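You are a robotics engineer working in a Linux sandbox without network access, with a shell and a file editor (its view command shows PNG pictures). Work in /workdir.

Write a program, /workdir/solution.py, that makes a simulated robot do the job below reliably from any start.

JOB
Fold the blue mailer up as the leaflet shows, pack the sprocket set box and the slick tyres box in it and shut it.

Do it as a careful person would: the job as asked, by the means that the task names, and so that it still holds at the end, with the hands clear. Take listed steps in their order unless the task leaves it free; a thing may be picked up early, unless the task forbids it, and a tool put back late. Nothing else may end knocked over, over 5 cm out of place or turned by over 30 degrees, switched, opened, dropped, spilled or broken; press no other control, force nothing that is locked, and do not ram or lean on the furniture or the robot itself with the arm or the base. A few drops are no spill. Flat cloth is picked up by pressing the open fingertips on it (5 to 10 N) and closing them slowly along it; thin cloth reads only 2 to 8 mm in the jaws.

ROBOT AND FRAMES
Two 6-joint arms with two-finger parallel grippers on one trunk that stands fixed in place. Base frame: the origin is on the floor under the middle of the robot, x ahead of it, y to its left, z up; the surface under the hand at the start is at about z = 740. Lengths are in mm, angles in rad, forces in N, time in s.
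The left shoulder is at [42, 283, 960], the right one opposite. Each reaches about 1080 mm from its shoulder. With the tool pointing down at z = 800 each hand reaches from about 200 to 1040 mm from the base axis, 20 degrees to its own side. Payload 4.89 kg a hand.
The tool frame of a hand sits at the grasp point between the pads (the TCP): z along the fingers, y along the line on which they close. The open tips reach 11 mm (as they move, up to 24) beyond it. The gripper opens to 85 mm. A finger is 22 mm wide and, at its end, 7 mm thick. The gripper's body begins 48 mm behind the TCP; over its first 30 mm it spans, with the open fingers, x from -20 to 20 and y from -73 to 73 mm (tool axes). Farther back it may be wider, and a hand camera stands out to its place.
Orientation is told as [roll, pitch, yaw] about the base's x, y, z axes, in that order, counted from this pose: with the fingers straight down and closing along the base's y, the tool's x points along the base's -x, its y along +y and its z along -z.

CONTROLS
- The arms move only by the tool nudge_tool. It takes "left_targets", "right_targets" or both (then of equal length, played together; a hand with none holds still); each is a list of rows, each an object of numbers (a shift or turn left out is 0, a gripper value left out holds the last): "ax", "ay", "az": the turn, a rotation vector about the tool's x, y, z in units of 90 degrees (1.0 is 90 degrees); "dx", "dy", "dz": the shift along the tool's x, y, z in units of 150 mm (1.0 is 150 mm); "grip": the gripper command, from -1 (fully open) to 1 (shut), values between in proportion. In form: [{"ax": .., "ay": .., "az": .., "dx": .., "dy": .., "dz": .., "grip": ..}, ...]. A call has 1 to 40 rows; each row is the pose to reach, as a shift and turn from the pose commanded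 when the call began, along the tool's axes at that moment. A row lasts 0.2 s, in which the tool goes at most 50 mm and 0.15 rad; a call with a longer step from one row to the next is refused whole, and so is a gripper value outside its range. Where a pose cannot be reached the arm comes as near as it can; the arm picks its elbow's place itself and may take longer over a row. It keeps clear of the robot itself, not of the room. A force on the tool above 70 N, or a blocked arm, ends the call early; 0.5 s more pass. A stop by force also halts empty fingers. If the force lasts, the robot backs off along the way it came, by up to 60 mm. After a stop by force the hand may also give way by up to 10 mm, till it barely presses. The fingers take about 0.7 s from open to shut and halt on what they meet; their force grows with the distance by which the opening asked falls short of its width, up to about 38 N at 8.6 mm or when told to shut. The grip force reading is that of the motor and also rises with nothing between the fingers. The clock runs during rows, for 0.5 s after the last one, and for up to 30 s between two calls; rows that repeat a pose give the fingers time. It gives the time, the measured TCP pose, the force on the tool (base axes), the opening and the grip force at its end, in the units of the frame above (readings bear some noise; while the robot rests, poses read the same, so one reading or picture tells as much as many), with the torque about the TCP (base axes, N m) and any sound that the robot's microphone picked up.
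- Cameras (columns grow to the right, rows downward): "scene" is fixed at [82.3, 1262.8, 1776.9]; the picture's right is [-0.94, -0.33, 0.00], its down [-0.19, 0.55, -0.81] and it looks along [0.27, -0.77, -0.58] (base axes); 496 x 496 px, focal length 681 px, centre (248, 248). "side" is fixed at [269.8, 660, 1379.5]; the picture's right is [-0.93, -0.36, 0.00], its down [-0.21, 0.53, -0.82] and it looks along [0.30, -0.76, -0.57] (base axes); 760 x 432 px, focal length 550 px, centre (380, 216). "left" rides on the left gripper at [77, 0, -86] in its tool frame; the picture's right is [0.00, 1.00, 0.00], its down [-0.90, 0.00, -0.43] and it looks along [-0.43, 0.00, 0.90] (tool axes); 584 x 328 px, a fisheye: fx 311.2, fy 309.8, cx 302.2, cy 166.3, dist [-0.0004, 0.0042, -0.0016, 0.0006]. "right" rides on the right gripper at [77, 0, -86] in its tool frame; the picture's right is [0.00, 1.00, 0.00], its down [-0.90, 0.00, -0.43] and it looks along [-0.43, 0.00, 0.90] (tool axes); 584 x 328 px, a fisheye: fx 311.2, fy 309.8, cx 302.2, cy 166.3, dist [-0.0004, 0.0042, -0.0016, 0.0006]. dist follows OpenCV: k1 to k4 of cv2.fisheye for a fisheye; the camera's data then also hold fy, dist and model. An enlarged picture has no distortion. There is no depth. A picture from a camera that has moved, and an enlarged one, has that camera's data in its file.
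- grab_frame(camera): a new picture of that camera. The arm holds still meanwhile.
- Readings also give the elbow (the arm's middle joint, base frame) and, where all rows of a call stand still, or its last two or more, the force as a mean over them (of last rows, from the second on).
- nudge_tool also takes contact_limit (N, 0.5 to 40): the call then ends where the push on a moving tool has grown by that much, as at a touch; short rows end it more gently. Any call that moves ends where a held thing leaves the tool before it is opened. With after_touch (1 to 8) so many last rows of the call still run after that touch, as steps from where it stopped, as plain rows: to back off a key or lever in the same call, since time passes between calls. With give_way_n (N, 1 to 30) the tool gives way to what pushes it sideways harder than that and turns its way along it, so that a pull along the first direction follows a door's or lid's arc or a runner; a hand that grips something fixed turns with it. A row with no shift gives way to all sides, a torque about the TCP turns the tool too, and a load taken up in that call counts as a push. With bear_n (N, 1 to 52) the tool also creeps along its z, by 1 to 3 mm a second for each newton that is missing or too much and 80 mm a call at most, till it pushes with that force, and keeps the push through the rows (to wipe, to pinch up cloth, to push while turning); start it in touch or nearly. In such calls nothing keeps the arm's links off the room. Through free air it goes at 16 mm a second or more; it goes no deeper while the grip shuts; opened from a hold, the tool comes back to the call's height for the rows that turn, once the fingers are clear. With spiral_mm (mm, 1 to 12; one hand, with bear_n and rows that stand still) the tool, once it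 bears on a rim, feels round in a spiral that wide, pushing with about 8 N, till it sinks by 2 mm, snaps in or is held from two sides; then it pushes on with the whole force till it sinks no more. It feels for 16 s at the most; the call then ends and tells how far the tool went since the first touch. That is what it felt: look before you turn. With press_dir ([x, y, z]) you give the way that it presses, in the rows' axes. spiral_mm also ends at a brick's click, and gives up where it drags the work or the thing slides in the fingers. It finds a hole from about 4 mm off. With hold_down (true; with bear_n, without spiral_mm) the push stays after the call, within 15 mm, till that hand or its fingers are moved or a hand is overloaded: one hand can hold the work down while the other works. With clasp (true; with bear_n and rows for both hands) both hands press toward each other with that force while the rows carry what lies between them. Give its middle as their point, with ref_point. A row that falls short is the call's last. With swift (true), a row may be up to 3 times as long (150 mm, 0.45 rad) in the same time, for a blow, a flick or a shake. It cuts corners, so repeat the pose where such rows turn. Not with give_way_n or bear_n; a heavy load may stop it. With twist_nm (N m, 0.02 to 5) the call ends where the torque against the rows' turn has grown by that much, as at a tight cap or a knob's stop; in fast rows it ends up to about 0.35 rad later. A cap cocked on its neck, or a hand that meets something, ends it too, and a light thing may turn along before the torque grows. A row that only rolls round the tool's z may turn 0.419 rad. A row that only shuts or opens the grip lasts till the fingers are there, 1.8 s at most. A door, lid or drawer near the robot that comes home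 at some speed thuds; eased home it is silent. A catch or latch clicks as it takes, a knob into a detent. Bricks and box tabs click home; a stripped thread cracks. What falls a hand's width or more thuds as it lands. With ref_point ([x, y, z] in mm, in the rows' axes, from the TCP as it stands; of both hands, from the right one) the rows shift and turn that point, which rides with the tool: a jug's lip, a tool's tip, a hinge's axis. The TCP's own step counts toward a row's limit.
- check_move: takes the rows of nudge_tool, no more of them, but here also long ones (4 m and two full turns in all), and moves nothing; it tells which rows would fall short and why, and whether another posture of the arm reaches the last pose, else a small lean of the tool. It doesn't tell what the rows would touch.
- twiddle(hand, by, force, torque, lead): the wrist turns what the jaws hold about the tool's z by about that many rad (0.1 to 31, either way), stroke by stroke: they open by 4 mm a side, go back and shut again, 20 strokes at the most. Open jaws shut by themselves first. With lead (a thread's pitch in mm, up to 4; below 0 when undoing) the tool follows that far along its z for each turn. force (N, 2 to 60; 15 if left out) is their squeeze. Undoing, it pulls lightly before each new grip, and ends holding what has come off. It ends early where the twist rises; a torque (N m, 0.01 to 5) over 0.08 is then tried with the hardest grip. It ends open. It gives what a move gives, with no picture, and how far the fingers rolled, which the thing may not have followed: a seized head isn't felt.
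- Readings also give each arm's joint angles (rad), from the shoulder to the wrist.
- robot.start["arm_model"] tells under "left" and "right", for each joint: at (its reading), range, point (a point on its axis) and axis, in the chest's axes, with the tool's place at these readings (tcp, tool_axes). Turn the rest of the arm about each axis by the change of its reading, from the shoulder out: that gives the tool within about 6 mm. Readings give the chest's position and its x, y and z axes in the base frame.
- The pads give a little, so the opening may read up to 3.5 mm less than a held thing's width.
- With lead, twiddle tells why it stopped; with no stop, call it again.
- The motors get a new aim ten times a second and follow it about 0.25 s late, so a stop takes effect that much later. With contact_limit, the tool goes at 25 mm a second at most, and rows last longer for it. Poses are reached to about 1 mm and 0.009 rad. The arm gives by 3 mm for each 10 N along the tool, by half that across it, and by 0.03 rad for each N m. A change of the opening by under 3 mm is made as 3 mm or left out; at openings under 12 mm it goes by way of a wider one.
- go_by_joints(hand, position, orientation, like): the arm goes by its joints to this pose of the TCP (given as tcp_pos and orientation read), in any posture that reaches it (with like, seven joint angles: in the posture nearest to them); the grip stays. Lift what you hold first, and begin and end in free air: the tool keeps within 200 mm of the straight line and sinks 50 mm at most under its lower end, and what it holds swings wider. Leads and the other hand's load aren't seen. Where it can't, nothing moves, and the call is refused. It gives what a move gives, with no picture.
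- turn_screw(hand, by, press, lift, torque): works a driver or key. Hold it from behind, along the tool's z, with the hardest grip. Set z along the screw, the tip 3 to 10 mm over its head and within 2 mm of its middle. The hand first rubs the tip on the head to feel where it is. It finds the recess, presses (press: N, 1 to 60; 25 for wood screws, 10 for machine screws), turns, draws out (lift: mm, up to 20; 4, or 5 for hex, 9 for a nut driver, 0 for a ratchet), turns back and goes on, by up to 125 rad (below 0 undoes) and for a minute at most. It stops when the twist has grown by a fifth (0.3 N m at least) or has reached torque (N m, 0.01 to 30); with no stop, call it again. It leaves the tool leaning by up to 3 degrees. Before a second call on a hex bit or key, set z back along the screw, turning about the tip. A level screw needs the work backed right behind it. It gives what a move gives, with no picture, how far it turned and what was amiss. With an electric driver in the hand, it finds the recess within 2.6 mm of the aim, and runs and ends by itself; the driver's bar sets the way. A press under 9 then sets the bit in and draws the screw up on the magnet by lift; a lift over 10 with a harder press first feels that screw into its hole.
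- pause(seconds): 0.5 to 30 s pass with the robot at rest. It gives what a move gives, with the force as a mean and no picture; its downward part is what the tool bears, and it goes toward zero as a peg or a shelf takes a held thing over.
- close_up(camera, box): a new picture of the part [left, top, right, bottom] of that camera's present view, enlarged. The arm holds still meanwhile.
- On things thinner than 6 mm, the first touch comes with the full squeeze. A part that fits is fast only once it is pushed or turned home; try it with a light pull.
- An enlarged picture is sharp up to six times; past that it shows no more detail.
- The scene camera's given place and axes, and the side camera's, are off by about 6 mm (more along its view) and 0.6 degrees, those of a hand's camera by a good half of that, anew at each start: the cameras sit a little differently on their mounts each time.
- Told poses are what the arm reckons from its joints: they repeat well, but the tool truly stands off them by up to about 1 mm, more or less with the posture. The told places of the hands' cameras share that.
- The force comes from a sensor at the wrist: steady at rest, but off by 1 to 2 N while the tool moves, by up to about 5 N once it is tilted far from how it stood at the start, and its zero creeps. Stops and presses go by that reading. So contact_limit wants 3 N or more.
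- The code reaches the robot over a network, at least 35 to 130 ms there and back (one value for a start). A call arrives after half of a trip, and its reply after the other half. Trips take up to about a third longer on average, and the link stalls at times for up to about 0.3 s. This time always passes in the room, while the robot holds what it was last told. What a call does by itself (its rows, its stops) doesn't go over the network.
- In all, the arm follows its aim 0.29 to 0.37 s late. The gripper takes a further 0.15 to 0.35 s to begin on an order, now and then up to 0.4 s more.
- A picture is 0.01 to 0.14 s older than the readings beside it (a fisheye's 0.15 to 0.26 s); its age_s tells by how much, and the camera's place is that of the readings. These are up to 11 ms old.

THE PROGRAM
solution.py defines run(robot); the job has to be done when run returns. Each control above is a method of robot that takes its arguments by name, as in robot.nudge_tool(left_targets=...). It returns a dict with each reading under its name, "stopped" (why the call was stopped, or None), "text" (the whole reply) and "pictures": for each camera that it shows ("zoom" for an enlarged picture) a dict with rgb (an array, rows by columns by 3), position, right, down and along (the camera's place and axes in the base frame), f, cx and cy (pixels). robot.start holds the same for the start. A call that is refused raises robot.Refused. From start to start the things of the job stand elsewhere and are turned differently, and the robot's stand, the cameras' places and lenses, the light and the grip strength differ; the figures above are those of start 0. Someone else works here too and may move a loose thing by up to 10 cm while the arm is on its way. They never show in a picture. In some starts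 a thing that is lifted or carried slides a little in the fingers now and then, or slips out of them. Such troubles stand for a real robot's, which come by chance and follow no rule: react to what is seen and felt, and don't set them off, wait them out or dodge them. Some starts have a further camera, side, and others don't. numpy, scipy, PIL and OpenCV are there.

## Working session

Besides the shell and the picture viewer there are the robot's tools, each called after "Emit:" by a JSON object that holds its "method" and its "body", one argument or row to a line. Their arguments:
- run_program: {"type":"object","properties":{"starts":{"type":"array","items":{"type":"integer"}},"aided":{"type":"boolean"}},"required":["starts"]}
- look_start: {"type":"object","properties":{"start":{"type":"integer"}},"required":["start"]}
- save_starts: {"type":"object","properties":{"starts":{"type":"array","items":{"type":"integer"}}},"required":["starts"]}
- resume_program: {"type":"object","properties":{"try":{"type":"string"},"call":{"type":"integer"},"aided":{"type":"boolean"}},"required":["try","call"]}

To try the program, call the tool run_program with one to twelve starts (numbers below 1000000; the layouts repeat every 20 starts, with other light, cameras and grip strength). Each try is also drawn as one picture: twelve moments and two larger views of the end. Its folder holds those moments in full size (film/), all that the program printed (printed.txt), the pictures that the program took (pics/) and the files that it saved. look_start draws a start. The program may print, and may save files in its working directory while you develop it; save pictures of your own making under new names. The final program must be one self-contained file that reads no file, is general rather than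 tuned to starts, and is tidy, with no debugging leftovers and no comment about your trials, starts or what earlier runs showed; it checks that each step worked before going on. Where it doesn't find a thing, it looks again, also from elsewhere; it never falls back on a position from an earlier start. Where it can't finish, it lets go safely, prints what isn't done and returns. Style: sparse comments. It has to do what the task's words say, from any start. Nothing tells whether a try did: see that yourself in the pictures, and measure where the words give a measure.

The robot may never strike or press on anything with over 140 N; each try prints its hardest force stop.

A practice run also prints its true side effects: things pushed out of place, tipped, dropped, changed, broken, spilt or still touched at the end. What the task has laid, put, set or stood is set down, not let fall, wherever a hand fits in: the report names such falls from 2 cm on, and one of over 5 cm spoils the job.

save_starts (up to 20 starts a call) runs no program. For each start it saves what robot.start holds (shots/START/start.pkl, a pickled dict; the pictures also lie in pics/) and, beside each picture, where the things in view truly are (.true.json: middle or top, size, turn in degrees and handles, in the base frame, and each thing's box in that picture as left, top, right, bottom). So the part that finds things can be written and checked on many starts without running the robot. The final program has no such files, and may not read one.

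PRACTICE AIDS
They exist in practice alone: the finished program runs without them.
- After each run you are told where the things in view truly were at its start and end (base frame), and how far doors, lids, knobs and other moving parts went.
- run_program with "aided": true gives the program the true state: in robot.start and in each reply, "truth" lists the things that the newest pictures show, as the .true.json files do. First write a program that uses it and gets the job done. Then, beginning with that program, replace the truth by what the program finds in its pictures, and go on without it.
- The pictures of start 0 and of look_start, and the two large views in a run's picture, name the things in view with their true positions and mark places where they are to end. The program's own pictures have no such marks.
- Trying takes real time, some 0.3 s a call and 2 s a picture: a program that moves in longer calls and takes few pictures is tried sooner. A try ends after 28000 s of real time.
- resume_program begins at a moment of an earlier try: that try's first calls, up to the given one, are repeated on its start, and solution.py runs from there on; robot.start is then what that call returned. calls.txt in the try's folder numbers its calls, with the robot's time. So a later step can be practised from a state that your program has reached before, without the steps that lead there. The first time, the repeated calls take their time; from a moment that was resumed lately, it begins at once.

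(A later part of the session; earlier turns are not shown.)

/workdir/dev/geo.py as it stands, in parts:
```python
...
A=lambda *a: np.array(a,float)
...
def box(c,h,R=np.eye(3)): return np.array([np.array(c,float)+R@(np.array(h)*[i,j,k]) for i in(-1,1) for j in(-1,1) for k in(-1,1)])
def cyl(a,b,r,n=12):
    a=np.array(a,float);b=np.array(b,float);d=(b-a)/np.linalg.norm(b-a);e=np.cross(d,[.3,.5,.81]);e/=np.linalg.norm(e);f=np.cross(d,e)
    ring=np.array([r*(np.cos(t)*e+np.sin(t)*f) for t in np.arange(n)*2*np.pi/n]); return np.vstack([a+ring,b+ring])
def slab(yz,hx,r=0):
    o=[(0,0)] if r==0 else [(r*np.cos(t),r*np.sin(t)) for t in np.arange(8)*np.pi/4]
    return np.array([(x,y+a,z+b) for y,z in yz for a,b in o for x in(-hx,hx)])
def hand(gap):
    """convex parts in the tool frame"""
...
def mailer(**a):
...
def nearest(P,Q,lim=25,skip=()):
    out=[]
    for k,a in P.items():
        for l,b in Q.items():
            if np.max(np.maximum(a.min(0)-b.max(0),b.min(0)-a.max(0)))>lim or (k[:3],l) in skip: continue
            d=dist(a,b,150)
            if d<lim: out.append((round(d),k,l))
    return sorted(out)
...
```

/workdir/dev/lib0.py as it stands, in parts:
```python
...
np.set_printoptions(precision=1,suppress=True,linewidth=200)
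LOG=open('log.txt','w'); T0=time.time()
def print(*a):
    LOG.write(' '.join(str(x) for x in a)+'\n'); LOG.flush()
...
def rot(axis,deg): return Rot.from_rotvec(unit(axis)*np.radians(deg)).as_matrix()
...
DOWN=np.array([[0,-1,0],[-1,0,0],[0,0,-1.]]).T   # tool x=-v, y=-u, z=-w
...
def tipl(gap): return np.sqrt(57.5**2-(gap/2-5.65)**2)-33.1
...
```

```bash
cd /workdir && cat dev/geo.py && cat dev/mk.sh dev/last.sh dev/sheet.py
```

```text
import numpy as np, cv2, pickle
from scipy.spatial.transform import Rotation as Rot
A=lambda *a: np.array(a,float)
def rt(axis,deg): a=np.array(axis,float); return Rot.from_rotvec(a/np.linalg.norm(a)*np.radians(deg)).as_matrix()
def box(c,h,R=np.eye(3)): return np.array([np.array(c,float)+R@(np.array(h)*[i,j,k]) for i in(-1,1) for j in(-1,1) for k in(-1,1)])
def cyl(a,b,r,n=12):
    a=np.array(a,float);b=np.array(b,float);d=(b-a)/np.linalg.norm(b-a);e=np.cross(d,[.3,.5,.81]);e/=np.linalg.norm(e);f=np.cross(d,e)
    ring=np.array([r*(np.cos(t)*e+np.sin(t)*f) for t in np.arange(n)*2*np.pi/n]); return np.vstack([a+ring,b+ring])
def slab(yz,hx,r=0):
    o=[(0,0)] if r==0 else [(r*np.cos(t),r*np.sin(t)) for t in np.arange(8)*np.pi/4]
    return np.array([(x,y+a,z+b) for y,z in yz for a,b in o for x in(-hx,hx)])
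def hand(gap):
    """convex parts in the tool frame"""
    y=gap/2-5.65; z=np.sqrt(57.5**2-y*y); J=A(13.2+y,-77.5+z); tip=z-33.1; K=J+A(18,-6.5)
    t=0.8*(85.3-gap)/85.3; D=A(30.6+31.5*np.cos(t)+3.76*np.sin(t),-83.5+31.5*np.sin(t)-3.76*np.cos(t))
    P={}
    for s,n in((1,'+'),(-1,'-')):
        m=A(1,s,1)
        P['pad'+n]=slab([(gap/2,tip),(gap/2+7.3,tip),(gap/2,tip-37.5),(gap/2+7.3,tip-37.5)],11)*m
        P['fol'+n]=np.vstack([slab([J,K],13.5,5.5),slab([(gap/2+7.3,tip-30),(gap/2+3,tip-37)],9)])*m
        P['spr'+n]=slab([J,(13.2,-77.5)],19.5,5.5)*m
        P['cou'+n]=slab([K,D],6,6)*m
        P['drv'+n]=slab([D,(30.6,-83.5)],12,7)*m
    P['palm']=box((0,0,-82),(30,38,14))
    P['body']=cyl((0,0,-92),(0,0,-142),38)
    P['ft']=cyl((0,0,-142),(0,0,-190),39)
    P['cam']=box((82,0,-97),(12,12,12),rt((0,1,0),-25.5))
    P['stalk']=cyl((35,0,-119),(75,0,-100),6)
    P['plug']=box((-47,0,-108),(9,14,20))
    return P
def arm(model,q):
    """joint points and tool pose for joint angles q (7)"""
    pts=np.array(model['point'],float); ax=np.array(model['axis'],float); tcp=np.array(model['tcp'],float); T=np.array(model['tool_axes'],float).T
    for i in range(7):
        if i==2: continue
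        R=Rot.from_rotvec(ax[i]*(q[i]-model['at'][i])).as_matrix(); o=pts[i].copy()
        pts[i+1:]=(pts[i+1:]-o)@R.T+o; ax[i+1:]=ax[i+1:]@R.T; tcp=R@(tcp-o)+o; T=R@T
    return pts+[0,0,960],ax,tcp+[0,0,960],T
def ik(model,p,R,q):
    q=np.array(q,float)
    for _ in range(60):
        pts,ax,t,T=arm(model,q); e=np.r_[p-t,200*Rot.from_matrix(R@T.T).as_rotvec()]
        if np.abs(e).max()<.05: break
        J=np.array([np.r_[np.cross(ax[i],t-pts[i]),200*ax[i]] for i in range(7)]).T
        d=J.T@np.linalg.solve(J@J.T+25*np.eye(6),e); q+=d*min(1,.3/np.abs(d).max())
    return q,np.abs(e).max()
def links(model,q):
    p,ax,t,T=arm(model,q); s=ax[1]; out=np.sign((p[3]-p[1])@s) if False else 1
    e=p[3]; w1=p[4]; w2=p[5]; w3=p[6]; n=(w1-w2)/np.linalg.norm(w1-w2); m=(w2-w3)/np.linalg.norm(w2-w3); z=T[:,2]
    sh=p[1]; up=e-n*((e-sh)@n)
    return {'w3':cyl(w3+z*95,w3-z*58,40),'w2':cyl(w3,w2+m*58,40),'w1':cyl(w2,w1+n*55,42),'fore':cyl(w1,e,44),'elbow':cyl(e+n*65,up-n*60,60),'upper':cyl(sh,up,56)}
def poly(pts): return np.array([(u,v,z) for u,v in pts for z in(0,3)],float)
def rect(u0,u1,v0,v1): return [(u0,v0),(u1,v0),(u1,v1),(u0,v1)]
def mailer(**a):
    P={}; I=(np.eye(3),np.zeros(3))
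    def hinge(par,piv,axis,deg):
        R=rt(axis,deg); o=A(piv[0],piv[1],1.5); return par[0]@R,par[0]@(o-R@o)+par[1]
    def add(n,T,pts): P[n]=poly(pts)@T[0].T+T[1]
    g=lambda k:a.get(k,0)
    add('base',I,rect(-83,83,-51.5,51.5))
    F=hinge(I,(0,-51.5),(-1,0,0),g('FW')); add('FW',F,rect(-80.5,80.5,-114,-51.5))
    B=hinge(I,(0,51.5),(1,0,0),g('BW')); add('BW',B,rect(-80.5,80.5,51.5,114.5))
    L=hinge(B,(0,114.5),(1,0,0),g('L')); add('L',L,rect(-72,72,114.5,214))
    T=hinge(L,(0,214),(1,0,0),g('TF')); add('TF',T,[(-67,214),(67,214),(67,250),(61,264),(47,270),(-47,270),(-61,264),(-67,250)])
    for s,n in((1,'R'),(-1,'L')):
        m=lambda pts,k=1:[(s*u,k*v) for u,v in pts]; ax=(0,-s,0)
        ear=[(80,54.5),(123,54.5),(127,59),(127,96),(102,111),(80,112)]
        add(n+'FE',hinge(F,(s*80,0),ax,g(n+'FE')),m(ear,-1)); add(n+'BE',hinge(B,(s*80,0),ax,g(n+'BE')),m(ear))
        add(n+'LW',hinge(L,(s*72,0),ax,g(n+'LW')),m([(72,117),(82,119),(95,126),(110,140),(125,159),(125,188),(72,207)]))
        O=hinge(I,(s*83.2,0),ax,g(n+'OW')); add(n+'OW',O,m(rect(83.2,146.3,-53,53)))
        Tp=hinge(O,(s*146.3,0),ax,g(n+'WT')); add(n+'WT',Tp,m(rect(146.3,153,-49,49)))
        add(n+'IW',hinge(Tp,(s*153,0),ax,g(n+'IW')),m([(153,-49),(213.7,-45.5),(217,-9),(217,9),(213.7,45.5),(153,49)]))
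    return P
def dist(a,b,it=40):
    """GJK-like (Frank-Wolfe/Gilbert) distance of two convex point sets; <=0.3 means touching"""
    x=a.mean(0)-b.mean(0); lo=0
    for _ in range(it):
        n=np.linalg.norm(x)
        if n<.2: return 0.
        s=a[np.argmin(a@x)]-b[np.argmax(b@x)]; lo=max(lo,s@x/n)
        if n-lo<.3: break
        d=s-x; x=x+d*np.clip(-(x@d)/(d@d),0,1)
    return lo
def nearest(P,Q,lim=25,skip=()):
    out=[]
    for k,a in P.items():
        for l,b in Q.items():
            if np.max(np.maximum(a.min(0)-b.max(0),b.min(0)-a.max(0)))>lim or (k[:3],l) in skip: continue
            d=dist(a,b,150)
            if d<lim: out.append((round(d),k,l))
    return sorted(out)
def draw(parts,az,el,c=(0,0,80),s=1.4,size=560):
    from scipy.spatial import ConvexHull
    R=rt((1,0,0),el-90)@rt((0,0,1),-az); im=np.full((size,size,3),235,np.uint8); zb=np.full((size,size),-1e9)
    for v,col in parts:
        q=(v-c)@R.T; H=ConvexHull(q,qhull_options='QJ'); xy=np.c_[size/2+q[:,0]*s,size/2-q[:,1]*s]
        for f,e in zip(H.simplices,H.equations):
            if e[2]<=1e-3: continue
            m=np.zeros((size,size),np.uint8); cv2.fillConvexPoly(m,np.round(xy[f]).astype(np.int32),1); yy,xx=np.nonzero(m)
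            z=np.clip(-(e[0]*(xx-size/2)/s+e[1]*(size/2-yy)/s+e[3])/e[2],q[f,2].min(),q[f,2].max()); k=z>zb[yy,xx]; zb[yy[k],xx[k]]=z[k]
            im[yy[k],xx[k]]=np.array(col)*(.45+.55*max(0,e[:3]@A(.35,.5,.79)))
    return im
#!/bin/bash
cd /workdir; cat "$@" > solution.py; python3 -m py_compile solution.py && echo built; date
#!/bin/bash
date; d=$(ls -d /workdir/runs/* | tail -1); echo $d; cat $d/log.txt
import sys,glob,cv2,numpy as np,os
d=sorted(glob.glob('/workdir/runs/*'))[-1] if len(sys.argv)<2 or sys.argv[1]=='-' else glob.glob('/workdir/runs/'+sys.argv[1]+'*')[0]
f=[x for x in sorted(glob.glob(d+'/pics/*.png')) if not os.path.basename(x).startswith('000_')]
if len(sys.argv)>2: f=eval('f['+sys.argv[2]+']')
S=int(sys.argv[3]) if len(sys.argv)>3 else 480
C=max(1,min(len(f),1920//S))
ims=[]
for x in f:
    im=cv2.imread(x); k=S/max(im.shape[:2]); im=cv2.resize(im,None,fx=k,fy=k,interpolation=cv2.INTER_AREA)
    im=(255*(im/255.)**0.75).astype(np.uint8)
    o=np.zeros((S,S,3),np.uint8); o[:im.shape[0],:im.shape[1]]=im[:S,:S]; cv2.putText(o,os.path.basename(x)[:-4],(4,16),0,.55,(0,255,255),2); ims.append(o)
while len(ims)%C: ims.append(ims[0]*0)
cv2.imwrite('/workdir/tmp/sheet.png',np.vstack([np.hstack(ims[i:i+C]) for i in range(0,len(ims),C)])); print(d,len(f))
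```

View /workdir/start0/pics/000_scene.png

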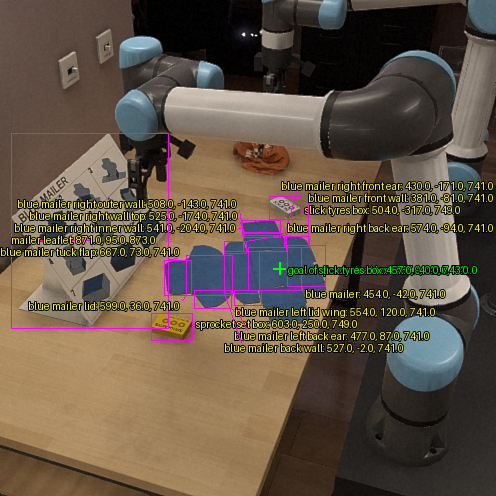

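```bash
cd /workdir && python3 - <<'E'
import json,glob
t=json.load(open(glob.glob('shots/13/pics/*scene*.true.json')[0]))
for x in (t if isinstance(t,list) else t['things'] if 'things' in t else t.items()): print(x)
E
ls runs/013_start13 runs/012_start13/pics; cat runs/012_start13/log.txt; cat runs/012_start13/calls.txt | head -50
```

```text
{'name': 'blue mailer', 'centre': [451.0, -15.0, 741.0], 'size': [166.0, 103.0, 3.0], 'yaw': -83.0, 'tilt': 0, 'foot_top_z': [740.0, 743.0], 'box': [240, 280, 315, 343]}
{'name': 'sprocket set box', 'centre': [577.0, 275.0, 749.0], 'size': [78.0, 50.0, 18.0], 'yaw': 129.0, 'tilt': 0, 'foot_top_z': [740.0, 758.0], 'box': [119, 360, 153, 408]}
{'name': 'blue mailer inside', 'top': [455.0, -14.0, 743.0], 'size': [122.0, 76.0], 'yaw': -83.0}
{'name': 'slick tyres box', 'centre': [509.0, -392.0, 749.0], 'size': [84.0, 46.0, 18.0], 'yaw': 1.0, 'tilt': 0, 'foot_top_z': [740.0, 758.0], 'box': [301, 209, 337, 229]}
{'name': 'blue mailer right inner wall', 'centre': [474.0, -197.0, 741.0], 'handles': [[477.0, -220.0, 741.0]], 'moves': 'turns', 'axis': [-0.99, -0.13, 0.0], 'pivot': [470.0, -167.0, 741.0], 'now': -0.0, 'shut_open': [90.0, 0.0], 'box': [279, 250, 326, 272]}
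{'name': 'blue mailer right wall top', 'centre': [469.0, -163.0, 741.0], 'moves': 'turns', 'axis': [-0.99, -0.13, 0.0], 'pivot': [469.0, -160.0, 741.0], 'now': -0.0, 'shut_open': [90.0, 0.0], 'box': [278, 263, 321, 273]}
{'name': 'blue mailer right back ear', 'centre': [544.0, -106.0, 741.0], 'handles': [[543.0, -123.0, 741.0]], 'moves': 'turns', 'axis': [-0.99, -0.13, 0.0], 'pivot': [544.0, -84.0, 741.0], 'now': 0.0, 'shut_open': [90.0, 0.0], 'box': [242, 265, 273, 280]}
{'name': 'blue mailer left lid wing', 'centre': [602.0, 100.0, 741.0], 'handles': [[609.0, 124.0, 741.0]], 'moves': 'turns', 'axis': [0.99, 0.13, 0.0], 'pivot': [603.0, 77.0, 741.0], 'now': 0.0, 'shut_open': [90.0, 0.0], 'box': [166, 307, 211, 330]}
{'name': 'blue mailer right outer wall', 'centre': [465.0, -129.0, 741.0], 'moves': 'turns', 'axis': [-0.99, -0.13, 0.0], 'pivot': [461.0, -97.0, 741.0], 'now': -0.0, 'shut_open': [90.0, 0.0], 'box': [268, 264, 322, 290]}
{'name': 'blue mailer right lid wing', 'centre': [626.0, -88.0, 741.0], 'handles': [[638.0, -110.0, 741.0]], 'moves': 'turns', 'axis': [-0.99, -0.13, 0.0], 'pivot': [621.0, -66.0, 741.0], 'now': 0.0, 'shut_open': [90.0, 0.0], 'box': [202, 257, 239, 276]}
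{'name': 'blue mailer left back ear', 'centre': [519.0, 97.0, 741.0], 'handles': [[513.0, 113.0, 741.0]], 'moves': 'turns', 'axis': [0.99, 0.13, 0.0], 'pivot': [524.0, 75.0, 741.0], 'now': 0.0, 'shut_open': [90.0, 0.0], 'box': [208, 320, 239, 344]}
{'name': 'blue mailer right front ear', 'centre': [383.0, -127.0, 741.0], 'handles': [[388.0, -143.0, 741.0]], 'moves': 'turns', 'axis': [-0.99, -0.13, 0.0], 'pivot': [378.0, -105.0, 741.0], 'now': -0.0, 'shut_open': [90.0, 0.0], 'box': [316, 279, 344, 297]}
{'name': 'blue mailer tuck flap', 'centre': [691.0, 16.0, 741.0], 'handles': [[711.0, 18.0, 741.0]], 'moves': 'turns', 'axis': [0.13, -0.99, 0.0], 'pivot': [663.0, 12.0, 741.0], 'now': -0.0, 'shut_open': [90.0, 0.0], 'box': [148, 265, 197, 305]}
{'name': 'blue mailer left inner wall', 'centre': [428.0, 168.0, 741.0], 'handles': [[425.0, 191.0, 741.0]], 'moves': 'turns', 'axis': [0.99, 0.13, 0.0], 'pivot': [432.0, 137.0, 741.0], 'now': -0.0, 'shut_open': [90.0, 0.0], 'box': [215, 355, 280, 396]}
{'name': 'blue mailer left wall top', 'centre': [432.0, 134.0, 741.0], 'moves': 'turns', 'axis': [0.99, 0.13, 0.0], 'pivot': [432.0, 130.0, 741.0], 'now': -0.0, 'shut_open': [90.0, 0.0], 'box': [228, 352, 281, 369]}
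{'name': 'blue mailer lid', 'centre': [614.0, 6.0, 741.0], 'moves': 'turns', 'axis': [0.13, -0.99, 0.0], 'pivot': [564.0, 0.0, 741.0], 'now': -0.0, 'shut_open': [90.0, 0.0], 'box': [167, 267, 239, 318]}
runs/012_start13/pics:
000_left.json
000_left.png
000_right.json
000_right.png
000_scene.json
000_scene.png
000_side.json
000_side.png
001_side.json
001_side.png

runs/013_start13:
calls.txt
film
film.png
log.txt
printed.txt
solution.py
start t0/1 L[-271.3 256.7 297.7] e[0. 0. 0.] F[0. 0. 0.] R[341.5 94. 267.6] e[0. 0. 0.] F[0. 0. 0.] M[0. 0. 1.] -83.0 0 |
   ! ["stopped in row 6 (left hand): touch"]
hold t8/14 L[-0.2 28.3 7.6] e[-0.1 -0. -0.7] F[-2.4 -5.4 36.7] M[0. 0. 1.] -83.0 0 |
edge t11/20 L[-0.2 29.5 7.4] e[-0.1 1.1 -0.9] F[-2.3 -1.8 38. ] R[-0.9 -123.2 -0.5] e[-0.9 -6.2 0.2] F[0.3 -15.3 2.9] M[0.1 1. 1. ] -83.0 0 |
a12 t12/25 L[0.2 30.1 7.5] e[0.3 1.7 -0.7] F[-2.2 -0.2 37.8] R[-0.7 -122.1 8.5] e[-0.7 -6.8 -2. ] F[0. -14.7 -1.4] M[0.2 2. 1. ] -83.0 0 | FW8
a24 t14/28 L[0. 30.8 7.5] e[0.1 2.4 -0.7] F[-1.9 1.3 37.2] R[-0.3 -118.4 20.2] e[-0.3 -6.6 -1. ] F[2.2 -16.5 0.9] M[0.2 2. 1. ] -83.0 0 | FW19
a36 t15/32 L[0. 30.9 7.5] e[0.1 2.5 -0.7] F[-1.9 2.1 37.2] R[-0.5 -113.6 31.3] e[-0.5 -7.4 0.3] F[2. -18.5 5.2] M[0.4 3. 1. ] -83.0 0 | FW30
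a52 t16/35 L[0.1 31. 7.5] e[0.2 2.6 -0.7] F[-1.6 2.5 36.8] R[-0.8 -102.4 45.5] e[-0.8 -6.6 3.7] F[0.3 -18.9 12.9] M[0.4 3. 1. ] -83.0 0 | FW47
   ! ['stopped in row 4 (right hand): the held thing left the tool; the commanded pose is now the measured one']
x t17/38 R[-0.6 -89.3 42.2] e[0. 0. 0.] F[0.2 -2.6 -1.7] M[0.4 3. 1. ] -83.0 0 | FW62
rel t19/43 R[-1. -111.4 26.6] e[-1. 0.6 1.6] F[-0.6 -1.1 -0.3] M[0.4 3. 1. ] -83.0 0 | FW34
v-64 t22/51 R[-0.9 -63.3 26.8] e[-0.9 0.7 1.8] F[0. -3.7 0.7] M[0.5 4. 1. ] -83.0 0 | FW86 LOW1
rel t24/55 R[-0.6 -99.9 26.4] e[-0.6 0.1 1.4] F[-0. -0.4 -0.7] M[0.5 4. 1. ] -83.0 0 | FW49 LOW1
v-50 t27/63 R[-0.7 -51.2 25.6] e[-0.7 -1.2 0.6] F[0.2 -7. -1.5] M[0.5 4. 1. ] -83.0 0 | FW108 LOW1
rel t29/69 R[-0.8 -99. 26.6] e[-0.8 1. 1.6] F[0.5 -1.1 -0.6] M[0.5 4. 1. ] -83.0 0 | FW54 LOW1
v-42 t32/77 R[-0.8 -42.8 25.9] e[-0.8 -0.8 0.9] F[0.1 -6.4 0.6] M[0.5 4. 1. ] -83.0 0 | FW123 LOW1
rel t34/82 R[-0.4 -99.2 26.6] e[-0.4 0.8 1.6] F[0.3 -0.9 -0.2] M[0.5 4. 1. ] -83.0 0 | FW63 LOW1
v-34 t37/91 R[-1.6 -38.9 26.3] e[-1.6 -4.9 1.3] F[0. -19.4 3.8] M[0.5 4. 1. ] -83.0 0 | FW129
rel t39/96 R[-0.5 -99.8 26.6] e[-0.5 0.2 1.6] F[-0.2 -0.8 -0.5] M[0.5 4. 1. ] -83.0 0 | FW70
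pause t50/115 L[0.1 32. 7.6] e[0.2 3.6 -0.6] F[-1.9 3.7 36.6] R[-0.4 -99.7 26.6] e[-0.4 0.3 1.6] F[-0.1 -0.7 -0.8] M[0.5 4. 1. ] -83.0 0 | FW70
v-34 t53/124 R[-1.2 -38.8 26.3] e[-1.2 -4.8 1.3] F[-1.4 -18.3 2.1] M[0.5 4. 1. ] -83.0 0 | FW129
held t59/137 R[-1.1 -38.6 26.3] e[-1.1 -4.6 1.3] F[-1.3 -17.5 2. ] M[0.5 4. 1. ] -83.0 0 | FW129
rel t61/143 R[-1.3 -99.4 26.7] e[-1.3 0.6 1.7] F[0.5 -0.6 -0.6] M[0.5 4. 1. ] -83.0 0 | FW76
pause t65/150 R[-1.1 -99.3 26.7] e[-1.1 0.7 1.7] F[0.6 -0.8 -0.7] M[0.5 4. 1. ] -83.0 0 | FW76
1 0.1 s grab_frame
2 3.6 s nudge_tool
3 5.2 s nudge_tool
4 6.9 s nudge_tool
5 8.5 s nudge_tool
6 11.0 s nudge_tool
7 12.4 s nudge_tool
8 13.7 s nudge_tool
9 14.9 s nudge_tool
10 16.0 s nudge_tool
11 17.3 s nudge_tool
12 19.3 s nudge_tool
13 22.0 s nudge_tool
14 23.8 s nudge_tool
15 26.8 s nudge_tool
16 28.7 s nudge_tool
17 31.9 s nudge_tool
18 33.8 s nudge_tool
19 37.2 s nudge_tool
20 39.3 s nudge_tool
21 49.9 s pause
22 53.2 s nudge_tool
23 58.8 s pause
24 61.0 s nudge_tool
25 64.6 s pause
```

```bash
cd /workdir && ls tmp; ls runs/002_start3/pics runs/003_start3/pics; cat runs/013_start13/log.txt; cat runs/013_start13/printed.txt | head
```

```text
all_scene.png
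leaf.png
ortho.png
ov.py
piv.py
rect.py
sheet.png
sum.py
runs/002_start3/pics:
000_left.json
000_left.png
000_right.json
000_right.png
000_scene.json
000_scene.png
000_side.json
000_side.png

runs/003_start3/pics:
000_left.json
000_left.png
000_right.json
000_right.png
000_scene.json
000_scene.png
000_side.json
000_side.png
002_zoom.json
002_zoom.png
004_left.json
004_left.png
005_zoom.json
005_zoom.png
008_left.json
008_left.png
009_zoom.json
009_zoom.png
010_zoom.json
010_zoom.png
start t65/157 L[-0.2 28.1 7.6] e[0. 0. 0.] F[-1.7 4.2 37.3] R[-1.5 -103.4 26.9] e[0. 0. 0.] F[0.6 -0.8 -0.7] M[0. 0. 1.] -83.0 0 | FW76
   ! ["stopped in row 3 (left hand): touch"]
hold t70/166 L[-0.6 97.8 7.6] e[0. 0. -0.4] F[-1.4 -3.8 19.9] M[-0.1 -1. 2. ] -83.0 0 | FW76
a125 t72/172 R[0.1 -43.2 25.4] e[0.1 -1.2 0.4] F[-1.1 -4.2 0.2] M[-0.1 -1. 2. ] -83.0 0 | FW124
rel t74/176 R[0.2 -76.8 26.6] e[0.2 0.2 -0. ] F[0.6 -1. -0.3] M[-0.1 -1. 1. ] -83.0 0 | FW76
a125 t76/182 R[0.1 -43.2 25.1] e[0.1 -1.2 0.1] F[-1.6 -4.5 0.9] M[-0.1 -1. 2. ] -83.0 0 | FW124
w20 t97/228 R[0.4 -42.9 25.1] e[0.4 -0.9 0.1] F[-0.5 -4.1 1.3] M[0. 0. 2.] -83.0 0 | FW124
rel t99/233 R[0.1 -76.7 26.4] e[0.1 0.3 -0.1] F[0.5 -1.1 -0.4] M[0. 0. 1.] -83.0 0 | FW76
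a140 t102/240 R[-0.1 -36.5 20.3] e[-0.1 -1.5 1.2] F[0.4 -6.7 4.2] M[0. 0. 1.] -83.0 0 | FW137 LFE-2 RFE-2
rel t104/246 R[0.2 -79.5 24.7] e[0.2 0.1 -0.3] F[0.9 -1.1 0.2] M[0. 0. 1.] -83.0 0 | FW78 LFE-1 RFE-1
a140 t106/253 R[-0.3 -36.6 19.9] e[-0.3 -1.6 0.8] F[1.7 -7.9 3.3] M[0. 0. 1.] -83.0 0 | FW137 LFE-3 RFE-3
w5 t112/267 R[-0.3 -36.3 19.7] e[-0.3 -1.3 0.6] F[1.3 -7.1 2.7] M[0. 0. 1.] -83.0 0 | FW138 LFE-4 RFE-4
rel t114/273 R[-0. -79.3 24.8] e[-0. 0.4 -0.3] F[0.3 -0.8 -0.5] M[0. 0. 1.] -83.0 0 | FW82 LFE-1 RFE-1
a155 t117/282 R[-0.8 -33.1 18.4] e[-0.8 -2.8 5.9] F[1.4 -14.2 15.8] M[0.2 2. 1. ] -83.0 0 | FW142 LFE-8 RFE-8 RLW0
   ! ['stopped in row 5 (right hand): the held thing left the tool; the commanded pose is now the measured one']
rel t118/286 R[0.3 -62.5 29.2] e[0. 0. 0.] F[0.6 -1.1 -0.2] M[0.2 2. 1. ] -83.0 0 | FW86 LFE-1 RFE-1 RLW0
a155 t121/293 R[-0.4 -33.3 18.5] e[-0.4 -3. 6. ] F[0.7 -13.9 14.8] M[0.2 2. 1. ] -83.0 0 | FW141 LFE-7 RFE-7 RLW0
w5 t126/306 R[-0.3 -31.9 16.8] e[-0.3 -1.6 4.3] F[0.2 -8.9 10.3] M[0.2 2. 1. ] -83.0 0 | FW145 LFE-19 RFE-19 RLW0
rel t129/311 R[0.4 -71.4 29.4] e[0.4 -0.1 0.5] F[0.7 -1.3 -1. ] M[0.2 2. 1. ] -83.0 0 | FW86 LFE-6 RFE-6 RLW0
a168 t132/320 R[-0.8 -32.1 17.9] e[-0.8 -3.8 10.5] F[2.6 -20.8 27.2] M[0.2 2. 1. ] -83.0 0 | FW147 LFE-20 RFE-20 RLW0
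   ! ['stopped in row 8 (right hand): the held thing left the tool; the commanded pose is now the measured one']
rel t134/326 R[0.2 -63.4 30.2] e[0. 0. 0.] F[0.6 -1. -0.2] M[0.2 2. 2. ] -83.0 0 | FW88 LFE-8 RFE-8 RLW0
a168 t137/335 R[-0.6 -31.9 17.4] e[-0.6 -3.6 10. ] F[1.9 -18.1 26.7] M[0.2 2. 1. ] -83.0 0 | FW148 LFE-22 RFE-22 RLW0
w5 t143/348 R[-0.4 -29.3 13.3] e[-0.4 -0.9 5.9] F[1.5 -8.8 15.2] M[0.2 2. 1. ] -83.0 0 | FW156 LFE-56 RFE-56 RLW0
   ! ['stopped in row 6 (right hand): the held thing left the tool; the commanded pose is now the measured one']
rel t145/353 R[0.6 -40.7 23.9] e[0. 0. 0.] F[-0.1 -2.4 0. ] M[0.2 2. 2. ] -83.0 0 | FW125 LFE-26 RFE-26 RLW0
rest t165/401 L[-0.8 100.2 7.4] e[-0.2 2.4 -0.6] F[-0.6 2.9 21. ] R[0.5 -40.9 24.3] e[-0.1 -0.2 0.4] F[0.6 -2.3 0.2] M[0.2 2. 2. ] -83.0 0 | FW124 LFE-26 RFE-26 RLW0
```

View /workdir/tmp/leaf.png

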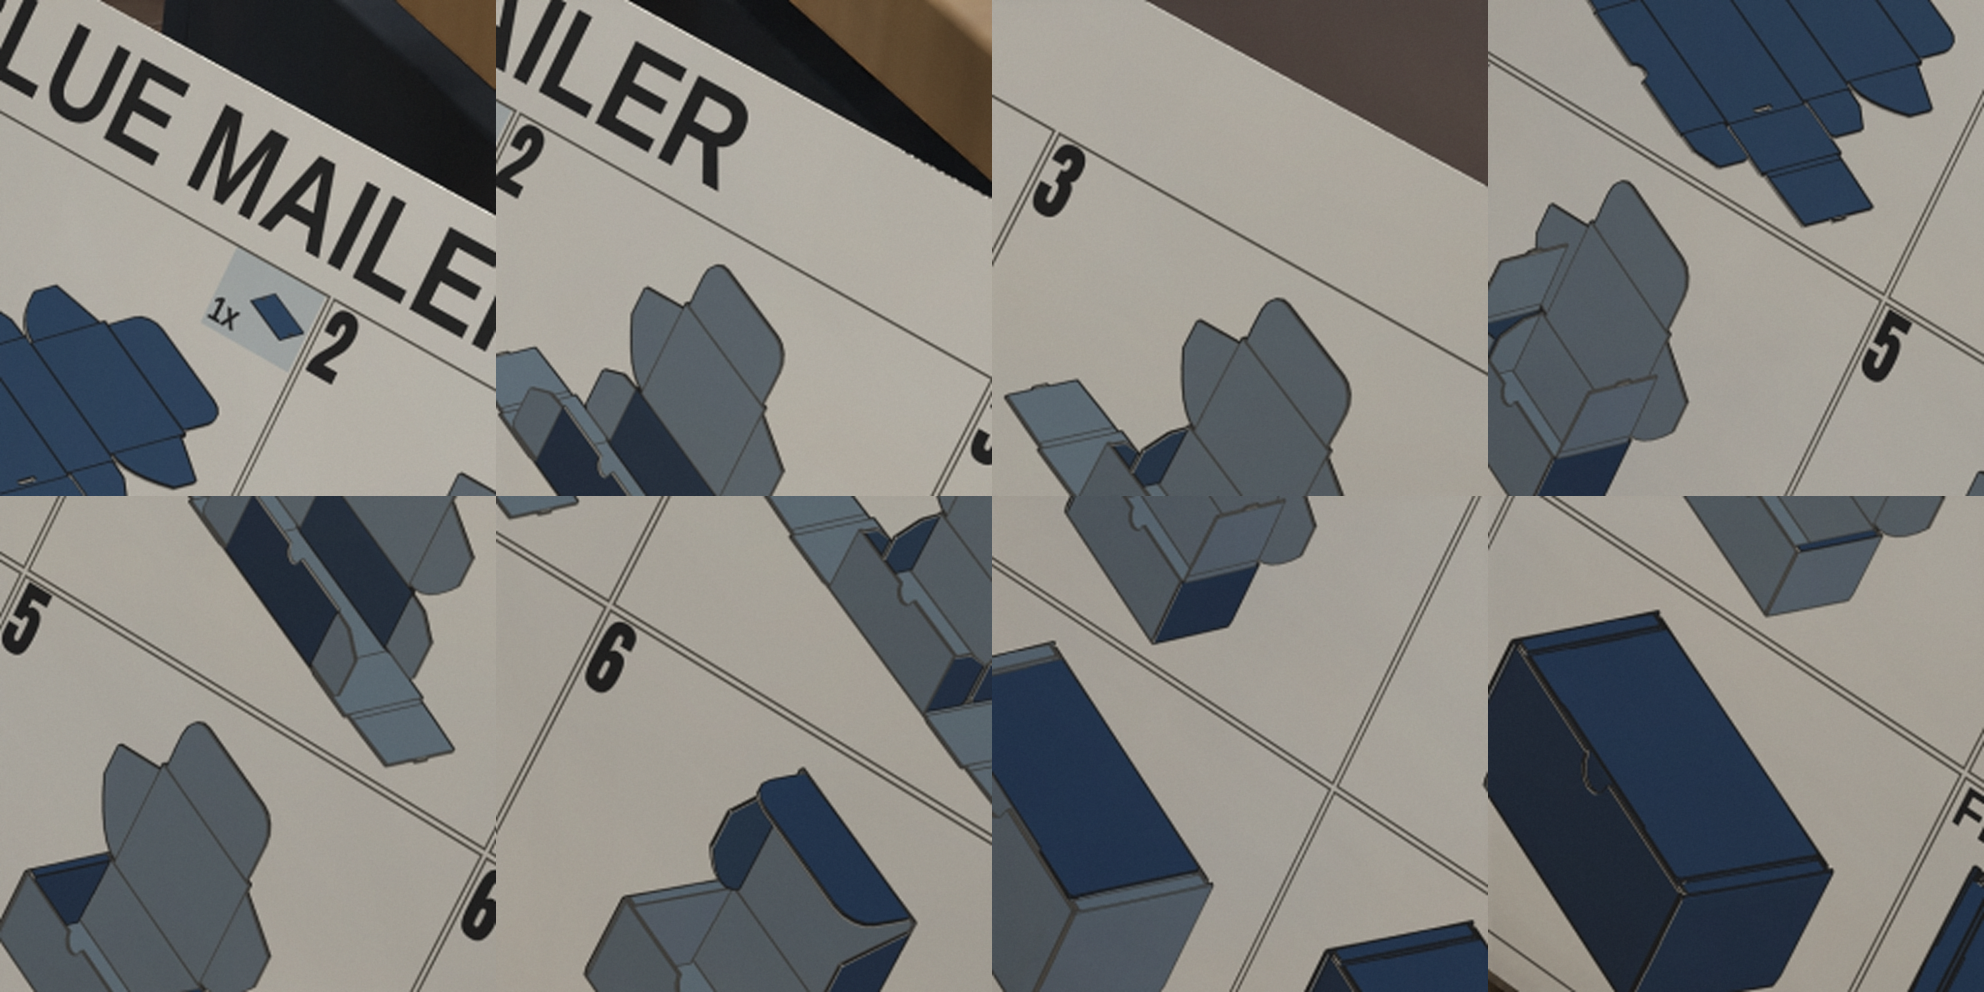

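View /workdir/runs/003_start3/pics/005_zoom.png

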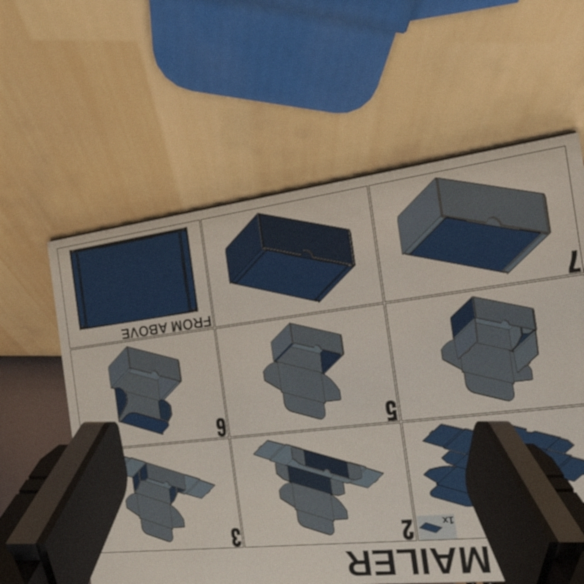

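```bash
cd /workdir && python3 - <<'E'
import json,glob,pickle,numpy as np
np.set_printoptions(precision=0,suppress=True,linewidth=200)
for s in range(20):
    T={}
    for f in glob.glob(f'shots/{s}/pics/*.true.json'):
        t=json.load(open(f)); t=t if isinstance(t,list) else t['things']
        for x in t: T[x['name']]=x
    m=T['blue mailer']; c=np.array(m['centre'][:2]); o=f"{s:2d} c{c} lid{(m['yaw']+90+180)%360-180:5.0f}"
    for k in('mailer leaflet','sprocket set box','slick tyres box'):
        if k in T: o+=f" {k[:5]}{np.array(T[k]['centre'][:2])-c} {T[k]['yaw']:.0f}"
    st=pickle.load(open(f'shots/{s}/start.pkl','rb'))
    print(o,np.array(st['left_tcp_pos']),np.array(st['right_tcp_pos']),'side' in st['pictures'],[k for k in T if 'mailer' not in k and 'box' not in k])
m=st['arm_model']
for h in('left','right'): print(m[h]['range'],m[h]['at'])
print(T['mailer leaflet'])
E
```

```text
 0 c[454. -42.] lid   28 maile[417. 137.] -90 sproc[149. 292.] -1 slick[  50. -275.] -33 [ 644.  207. 1079.] [ 534. -293. 1073.] True []
 1 c[550. -61.] lid   36 sproc[ -2. 365.] 30 slick[  20. -297.] -126 [ 681.  264. 1054.] [ 620. -276.  973.] True []
 2 c[433.  -8.] lid  -57 maile[431.   8.] -108 sproc[ 37. 260.] 11 slick[  74. -411.] 58 [ 607.  251. 1080.] [ 559. -323. 1074.] True []
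 3 c[460.  57.] lid  -10 sproc[ 68. 302.] 138 slick[ 127. -359.] -169 [ 525.  334. 1000.] [ 538. -157. 1005.] True []
 4 c[547.  -3.] lid    1 sproc[ 96. 291.] 131 slick[ 135. -240.] -27 [ 574.  283. 1011.] [ 578. -171. 1051.] True []
 5 c[534.  90.] lid  -22 sproc[102. 292.] -43 slick[  92. -415.] 13 [ 708.  350. 1036.] [ 550. -108. 1052.] True []
 6 c[582. -36.] lid  -16 sproc[ 35. 303.] 63 slick[  27. -351.] 21 [ 625.  256. 1027.] [ 509. -306.  999.] True []
 7 c[479.  65.] lid   23 maile[399. 122.] -87 sproc[ 67. 299.] -58 slick[  68. -294.] 112 [ 714.  356. 1015.] [ 540. -152. 1000.] True []
 8 c[533. -76.] lid  -26 sproc[135. 376.] 177 slick[ 122. -287.] -95 [ 630.  234. 1018.] [ 566. -349. 1051.] True []
 9 c[417.  36.] lid   -6 maile[ 420. -100.] -92 sproc[112. 312.] 32 slick[ 101. -374.] -150 [ 651.  271. 1067.] [ 697. -316. 1002.] True ['orange club t-shirt']
10 c[585. -39.] lid   17 sproc[ 52. 271.] -15 slick[ 104. -428.] 73 [ 537.  162. 1008.] [ 535. -303. 1001.] True []
11 c[461.  38.] lid  -95 maile[379. -58.] -90 sproc[-12. 274.] -26 slick[  62. -342.] 178 [593. 350. 990.] [ 599. -245. 1007.] True []
12 c[386.  12.] lid   50 sproc[ 83. 313.] -51 slick[  69. -316.] 134 [526. 192. 994.] [ 550. -233. 1029.] True []
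13 c[451. -15.] lid    7 sproc[126. 290.] 129 slick[  58. -377.] 1 [ 673.  286. 1062.] [ 586. -342. 1032.] True []
14 c[660.  -9.] lid  -36 sproc[ -2. 390.] 101 slick[  37. -286.] 74 [ 612.  280. 1080.] [ 564. -258. 1035.] True []
15 c[438.   1.] lid -124 maile[420.  58.] -109 sproc[ 90. 298.] 174 slick[  79. -343.] 87 [ 671.  285. 1081.] [ 645. -223. 1082.] True []
16 c[ 510. -154.] lid   14 sproc[132. 313.] -155 slick[ 110. -280.] 158 [ 551.  100. 1078.] [ 468. -431.  973.] True []
17 c[445.  -4.] lid  119 maile[390.  98.] -78 sproc[ 89. 262.] 166 slick[  86. -258.] 33 [ 574.  189. 1062.] [ 637. -253. 1008.] True []
18 c[580. -79.] lid  -25 sproc[108. 308.] -171 slick[  58. -320.] -169 [660. 237. 988.] [ 488. -355. 1076.] True []
19 c[593. -15.] lid   13 sproc[ -2. 352.] 44 slick[  70. -256.] 165 [ 614.  336. 1010.] [ 673. -341. 1072.] True ['orange club t-shirt']
[[-2.96706, 2.96706], [-1.65806, 1.95477], [0.0, 0.0], [0.03491, 2.86234], [-1.15192, 4.76475], [-2.96706, 2.96706], [-3.05433, 3.05433]] [-0.09146, 0.17279, 0.0, 1.727, 1.89962, 1.57062, -0.0918]
[[-2.96706, 2.96706], [-1.65806, 1.95477], [0.0, 0.0], [0.03491, 2.86234], [-1.15192, 4.76475], [-2.96706, 2.96706], [-3.05433, 3.05433]] [-0.09006, 0.27489, 0.0, 1.43815, 1.71374, 1.57097, -0.08954]Traceback (most recent call last):
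  File "<stdin>", line 15, in <module>
KeyError: 'mailer leaflet'
```

View /workdir/tmp/ortho.png

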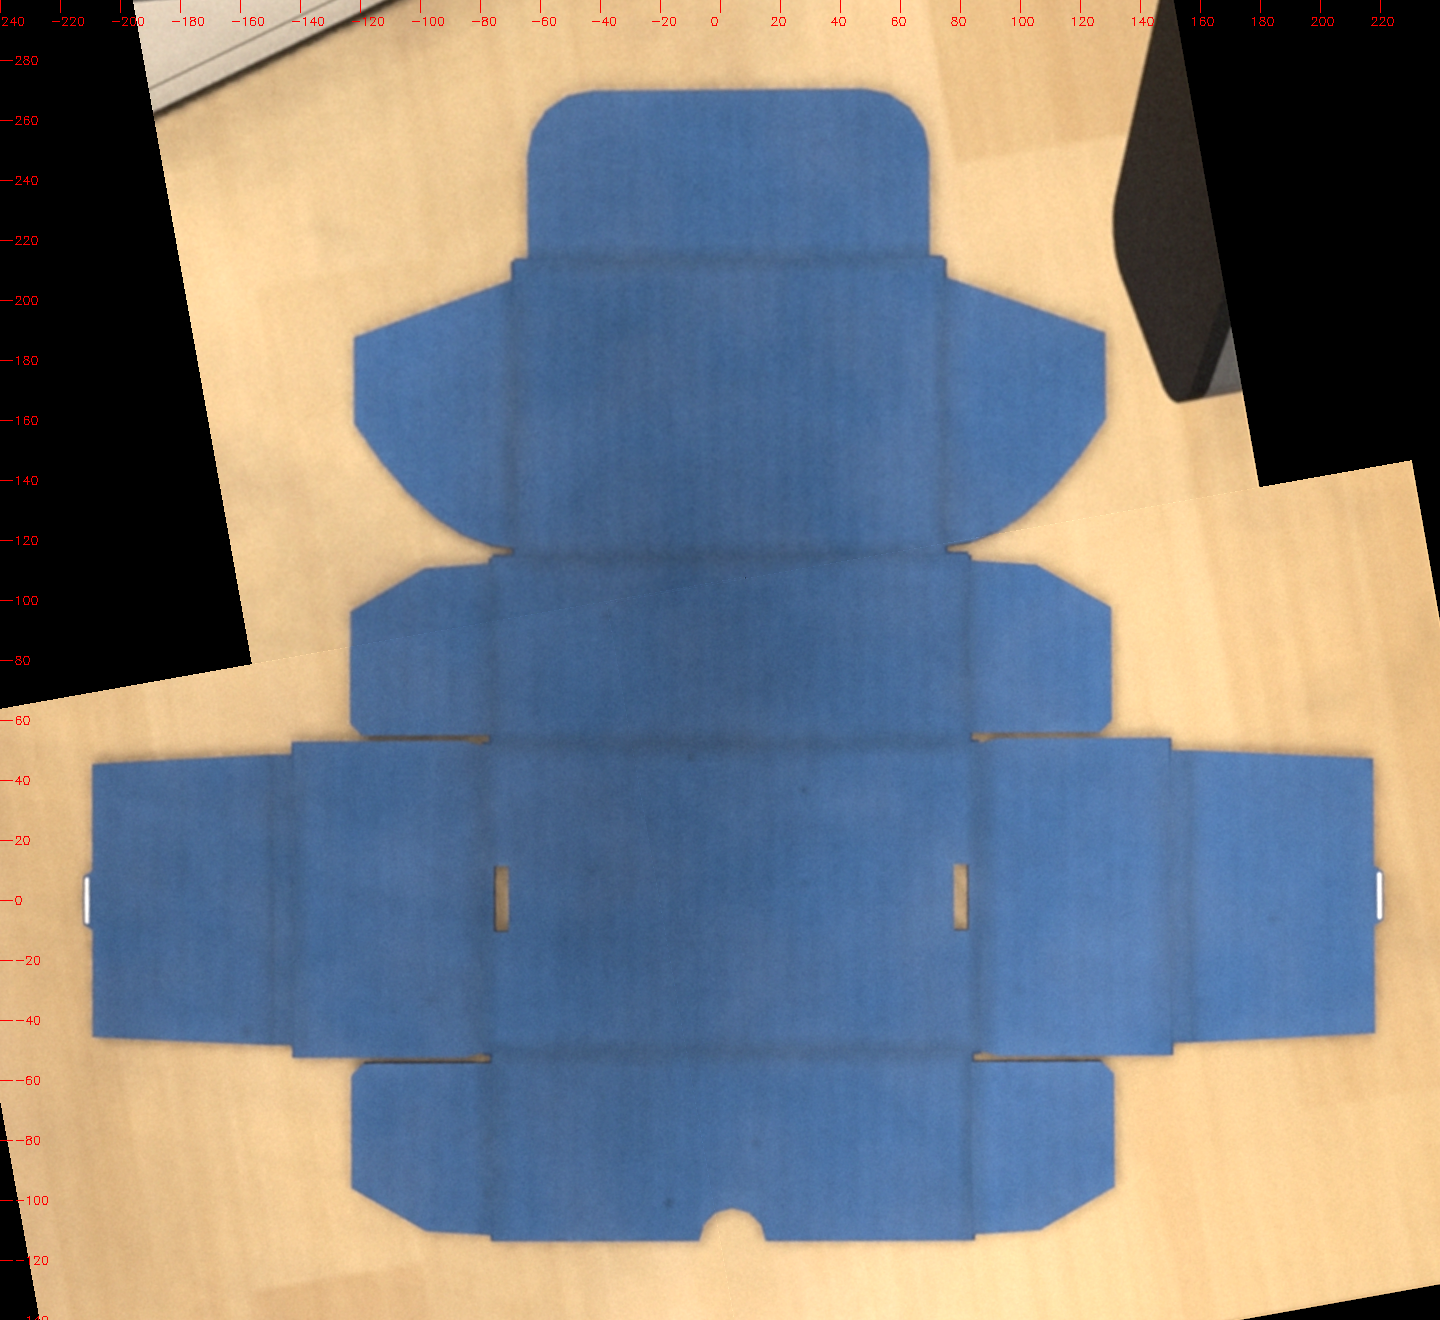

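```bash
cd /workdir && python3 - <<'E'
import re
s=open('dev/geo.py').read()
s=s.replace("P['palm']=box((0,0,-82),(30,38,14))","P['palm']=np.vstack([box((0,0,-77),(20,38,8)),cyl((0,0,-90),(0,0,-94),37)])")
s=s.replace("P['plug']=box((-47,0,-108),(9,14,20))","P['plug']=box((-45,0,-103),(8,14,15))")
s=s.replace("P['cou'+n]=slab([K,D],6,6)*m","P['cou'+n]=slab([K,D],13,6)*m")
s+='''
def placed(tip,R,gap=0):
    o=np.array(tip,float)-R[:,2]*24
    return {k:v@R.T+o for k,v in hand(gap).items()}
TABLE={'table':box((0,0,-10),(600,600,10))}
'''
open('dev/geo.py','w').write(s)
E
cat > dev/lib1.py <<'E'
def lean(e,deg,cam):
    """hand leaning deg toward horizontal direction e, camera toward cam"""
    yaw=np.degrees(np.arctan2(cam[0],-cam[1]))
    return rot(np.cross(W,e),deg)@rot(W,yaw)@DOWN
def off(R,n,gap=0):
    """tip centre relative to the corner that leads against a face with outward normal n"""
    s=lambda x:np.clip(x/.15,-1,1)
    return R[:,0]*11*s(R[:,0]@n)+R[:,1]*(7.3+gap/2)*s(R[:,1]@n)+R[:,2]*(24-tipl(gap))
def arc(H,e,a,r,tilt,cam,gap=0):
    t=np.radians(a); d=e*np.cos(t)+W*np.sin(t); n=e*np.sin(t)-W*np.cos(t); R=lean(e,tilt,cam)
    k=np.radians(tilt)
    return H+d*r+n*1.5+off(R,e*np.cos(k)-W*np.sin(k),gap),R
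E
cat > tmp/c1.py <<'E'
import sys; sys.path.insert(0,'dev')
from geo import *
exec(open('dev/lib0.py').read().replace("LOG=open('log.txt','w')","LOG=sys.stdout")); exec(open('dev/lib1.py').read())
hold_=placed((-142,0,3-24+tipl(80)),lean(-U,20,-U),80)
for a,r,t,u in[(0,148,0,95),(8,146,15,95),(15,143,30,95),(30,138,40,95),(45,133,50,92),(55,120,55,75),(62,95,55,45),(70,80,52,20),(85,75,40,0),(100,70,28,0),(120,60,12,0),(138,55,0,0)]:
    tip,R=arc(A(u,51.5,1.5),V,a,r,t,U); h=placed(tip,R); M=mailer(BW=a-2,L=5,FW=82)
    print(a,tip,nearest(h,{**M,**TABLE},12,skip=[('pad',k) for k in M])[:4],nearest(h,hold_,25)[:2],nearest(hold_,M,10,skip=[('pad','LOW'),('pad','LWT'),('pad','LIW')])[:3],'vmax',[(round(v[:,1].max()),round(v[v[:,1].argmax(),2])) for k,v in h.items() if k in('cou+','cou-','ft')])
E
python3 tmp/c1.py
```

```text
0 [ 95.  206.8   0.1] [(0, 'pad+', 'table'), (0, 'pad-', 'table')] [] [(10, 'pad-', 'LFE')] vmax [(187, 51), (268, 88), (246, 166)]
8 [ 95.  203.4  18.6] [] [] [(10, 'pad-', 'LFE')] vmax [(198, 73), (285, 87), (296, 215)]
15 [ 95.  196.4  33.5] [(12, 'spr-', 'TF')] [] [(10, 'pad-', 'LFE')] vmax [(205, 92), (294, 83), (337, 199)]
30 [ 95.  177.4  64.6] [(8, 'spr-', 'TF'), (9, 'spr+', 'TF')] [] [(10, 'pad-', 'LFE')] vmax [(197, 168), (282, 97), (345, 203)]
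45 [ 92.  151.4  89. ] [(6, 'spr+', 'TF'), (11, 'fol+', 'L'), (11, 'fol+', 'TF'), (11, 'spr+', 'L')] [] [(10, 'pad-', 'LFE')] vmax [(189, 187), (260, 102), (340, 197)]
55 [ 75.  125.8  93. ] [(0, 'cou+', 'TF'), (0, 'fol+', 'TF'), (2, 'drv+', 'TF'), (3, 'fol+', 'L')] [] [(10, 'pad-', 'LFE')] vmax [(172, 187), (235, 97), (324, 184)]
62 [ 45.  101.7  78.8] [(0, 'cou+', 'L'), (0, 'cou+', 'TF'), (0, 'drv+', 'TF'), (3, 'fol+', 'L')] [] [(10, 'pad-', 'LFE')] vmax [(148, 173), (211, 83), (299, 170)]
70 [20.  84.9 70.5] [(1, 'drv+', 'TF'), (3, 'cou+', 'TF'), (4, 'cou+', 'L'), (6, 'fol+', 'L')] [] [(10, 'pad-', 'LFE')] vmax [(126, 167), (194, 80), (278, 172)]
85 [-0.  65.2 71.5] [(6, 'drv+', 'TF'), (7, 'cou+', 'TF'), (8, 'fol+', 'L'), (9, 'cou+', 'L')] [] [(10, 'pad+', 'LBE'), (10, 'pad-', 'LFE')] vmax [(85, 175), (170, 104), (233, 210)]
100 [-0.  47.3 67.4] [(10, 'cou+', 'L'), (11, 'fol+', 'L'), (12, 'drv+', 'TF')] [] [(9, 'pad+', 'LBE'), (10, 'pad-', 'LFE')] vmax [(54, 126), (143, 120), (182, 238)]
120 [-0.  30.  52.8] [] [] [(5, 'plug', 'LLW'), (9, 'pad+', 'LBE'), (10, 'pad-', 'LFE')] vmax [(21, 107), (108, 126), (113, 254)]
138 [-0.  18.9 39.5] [] [] [(8, 'pad+', 'LBE'), (10, 'pad-', 'LFE')] vmax [(-1, 90), (80, 127), (58, 206)]
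```

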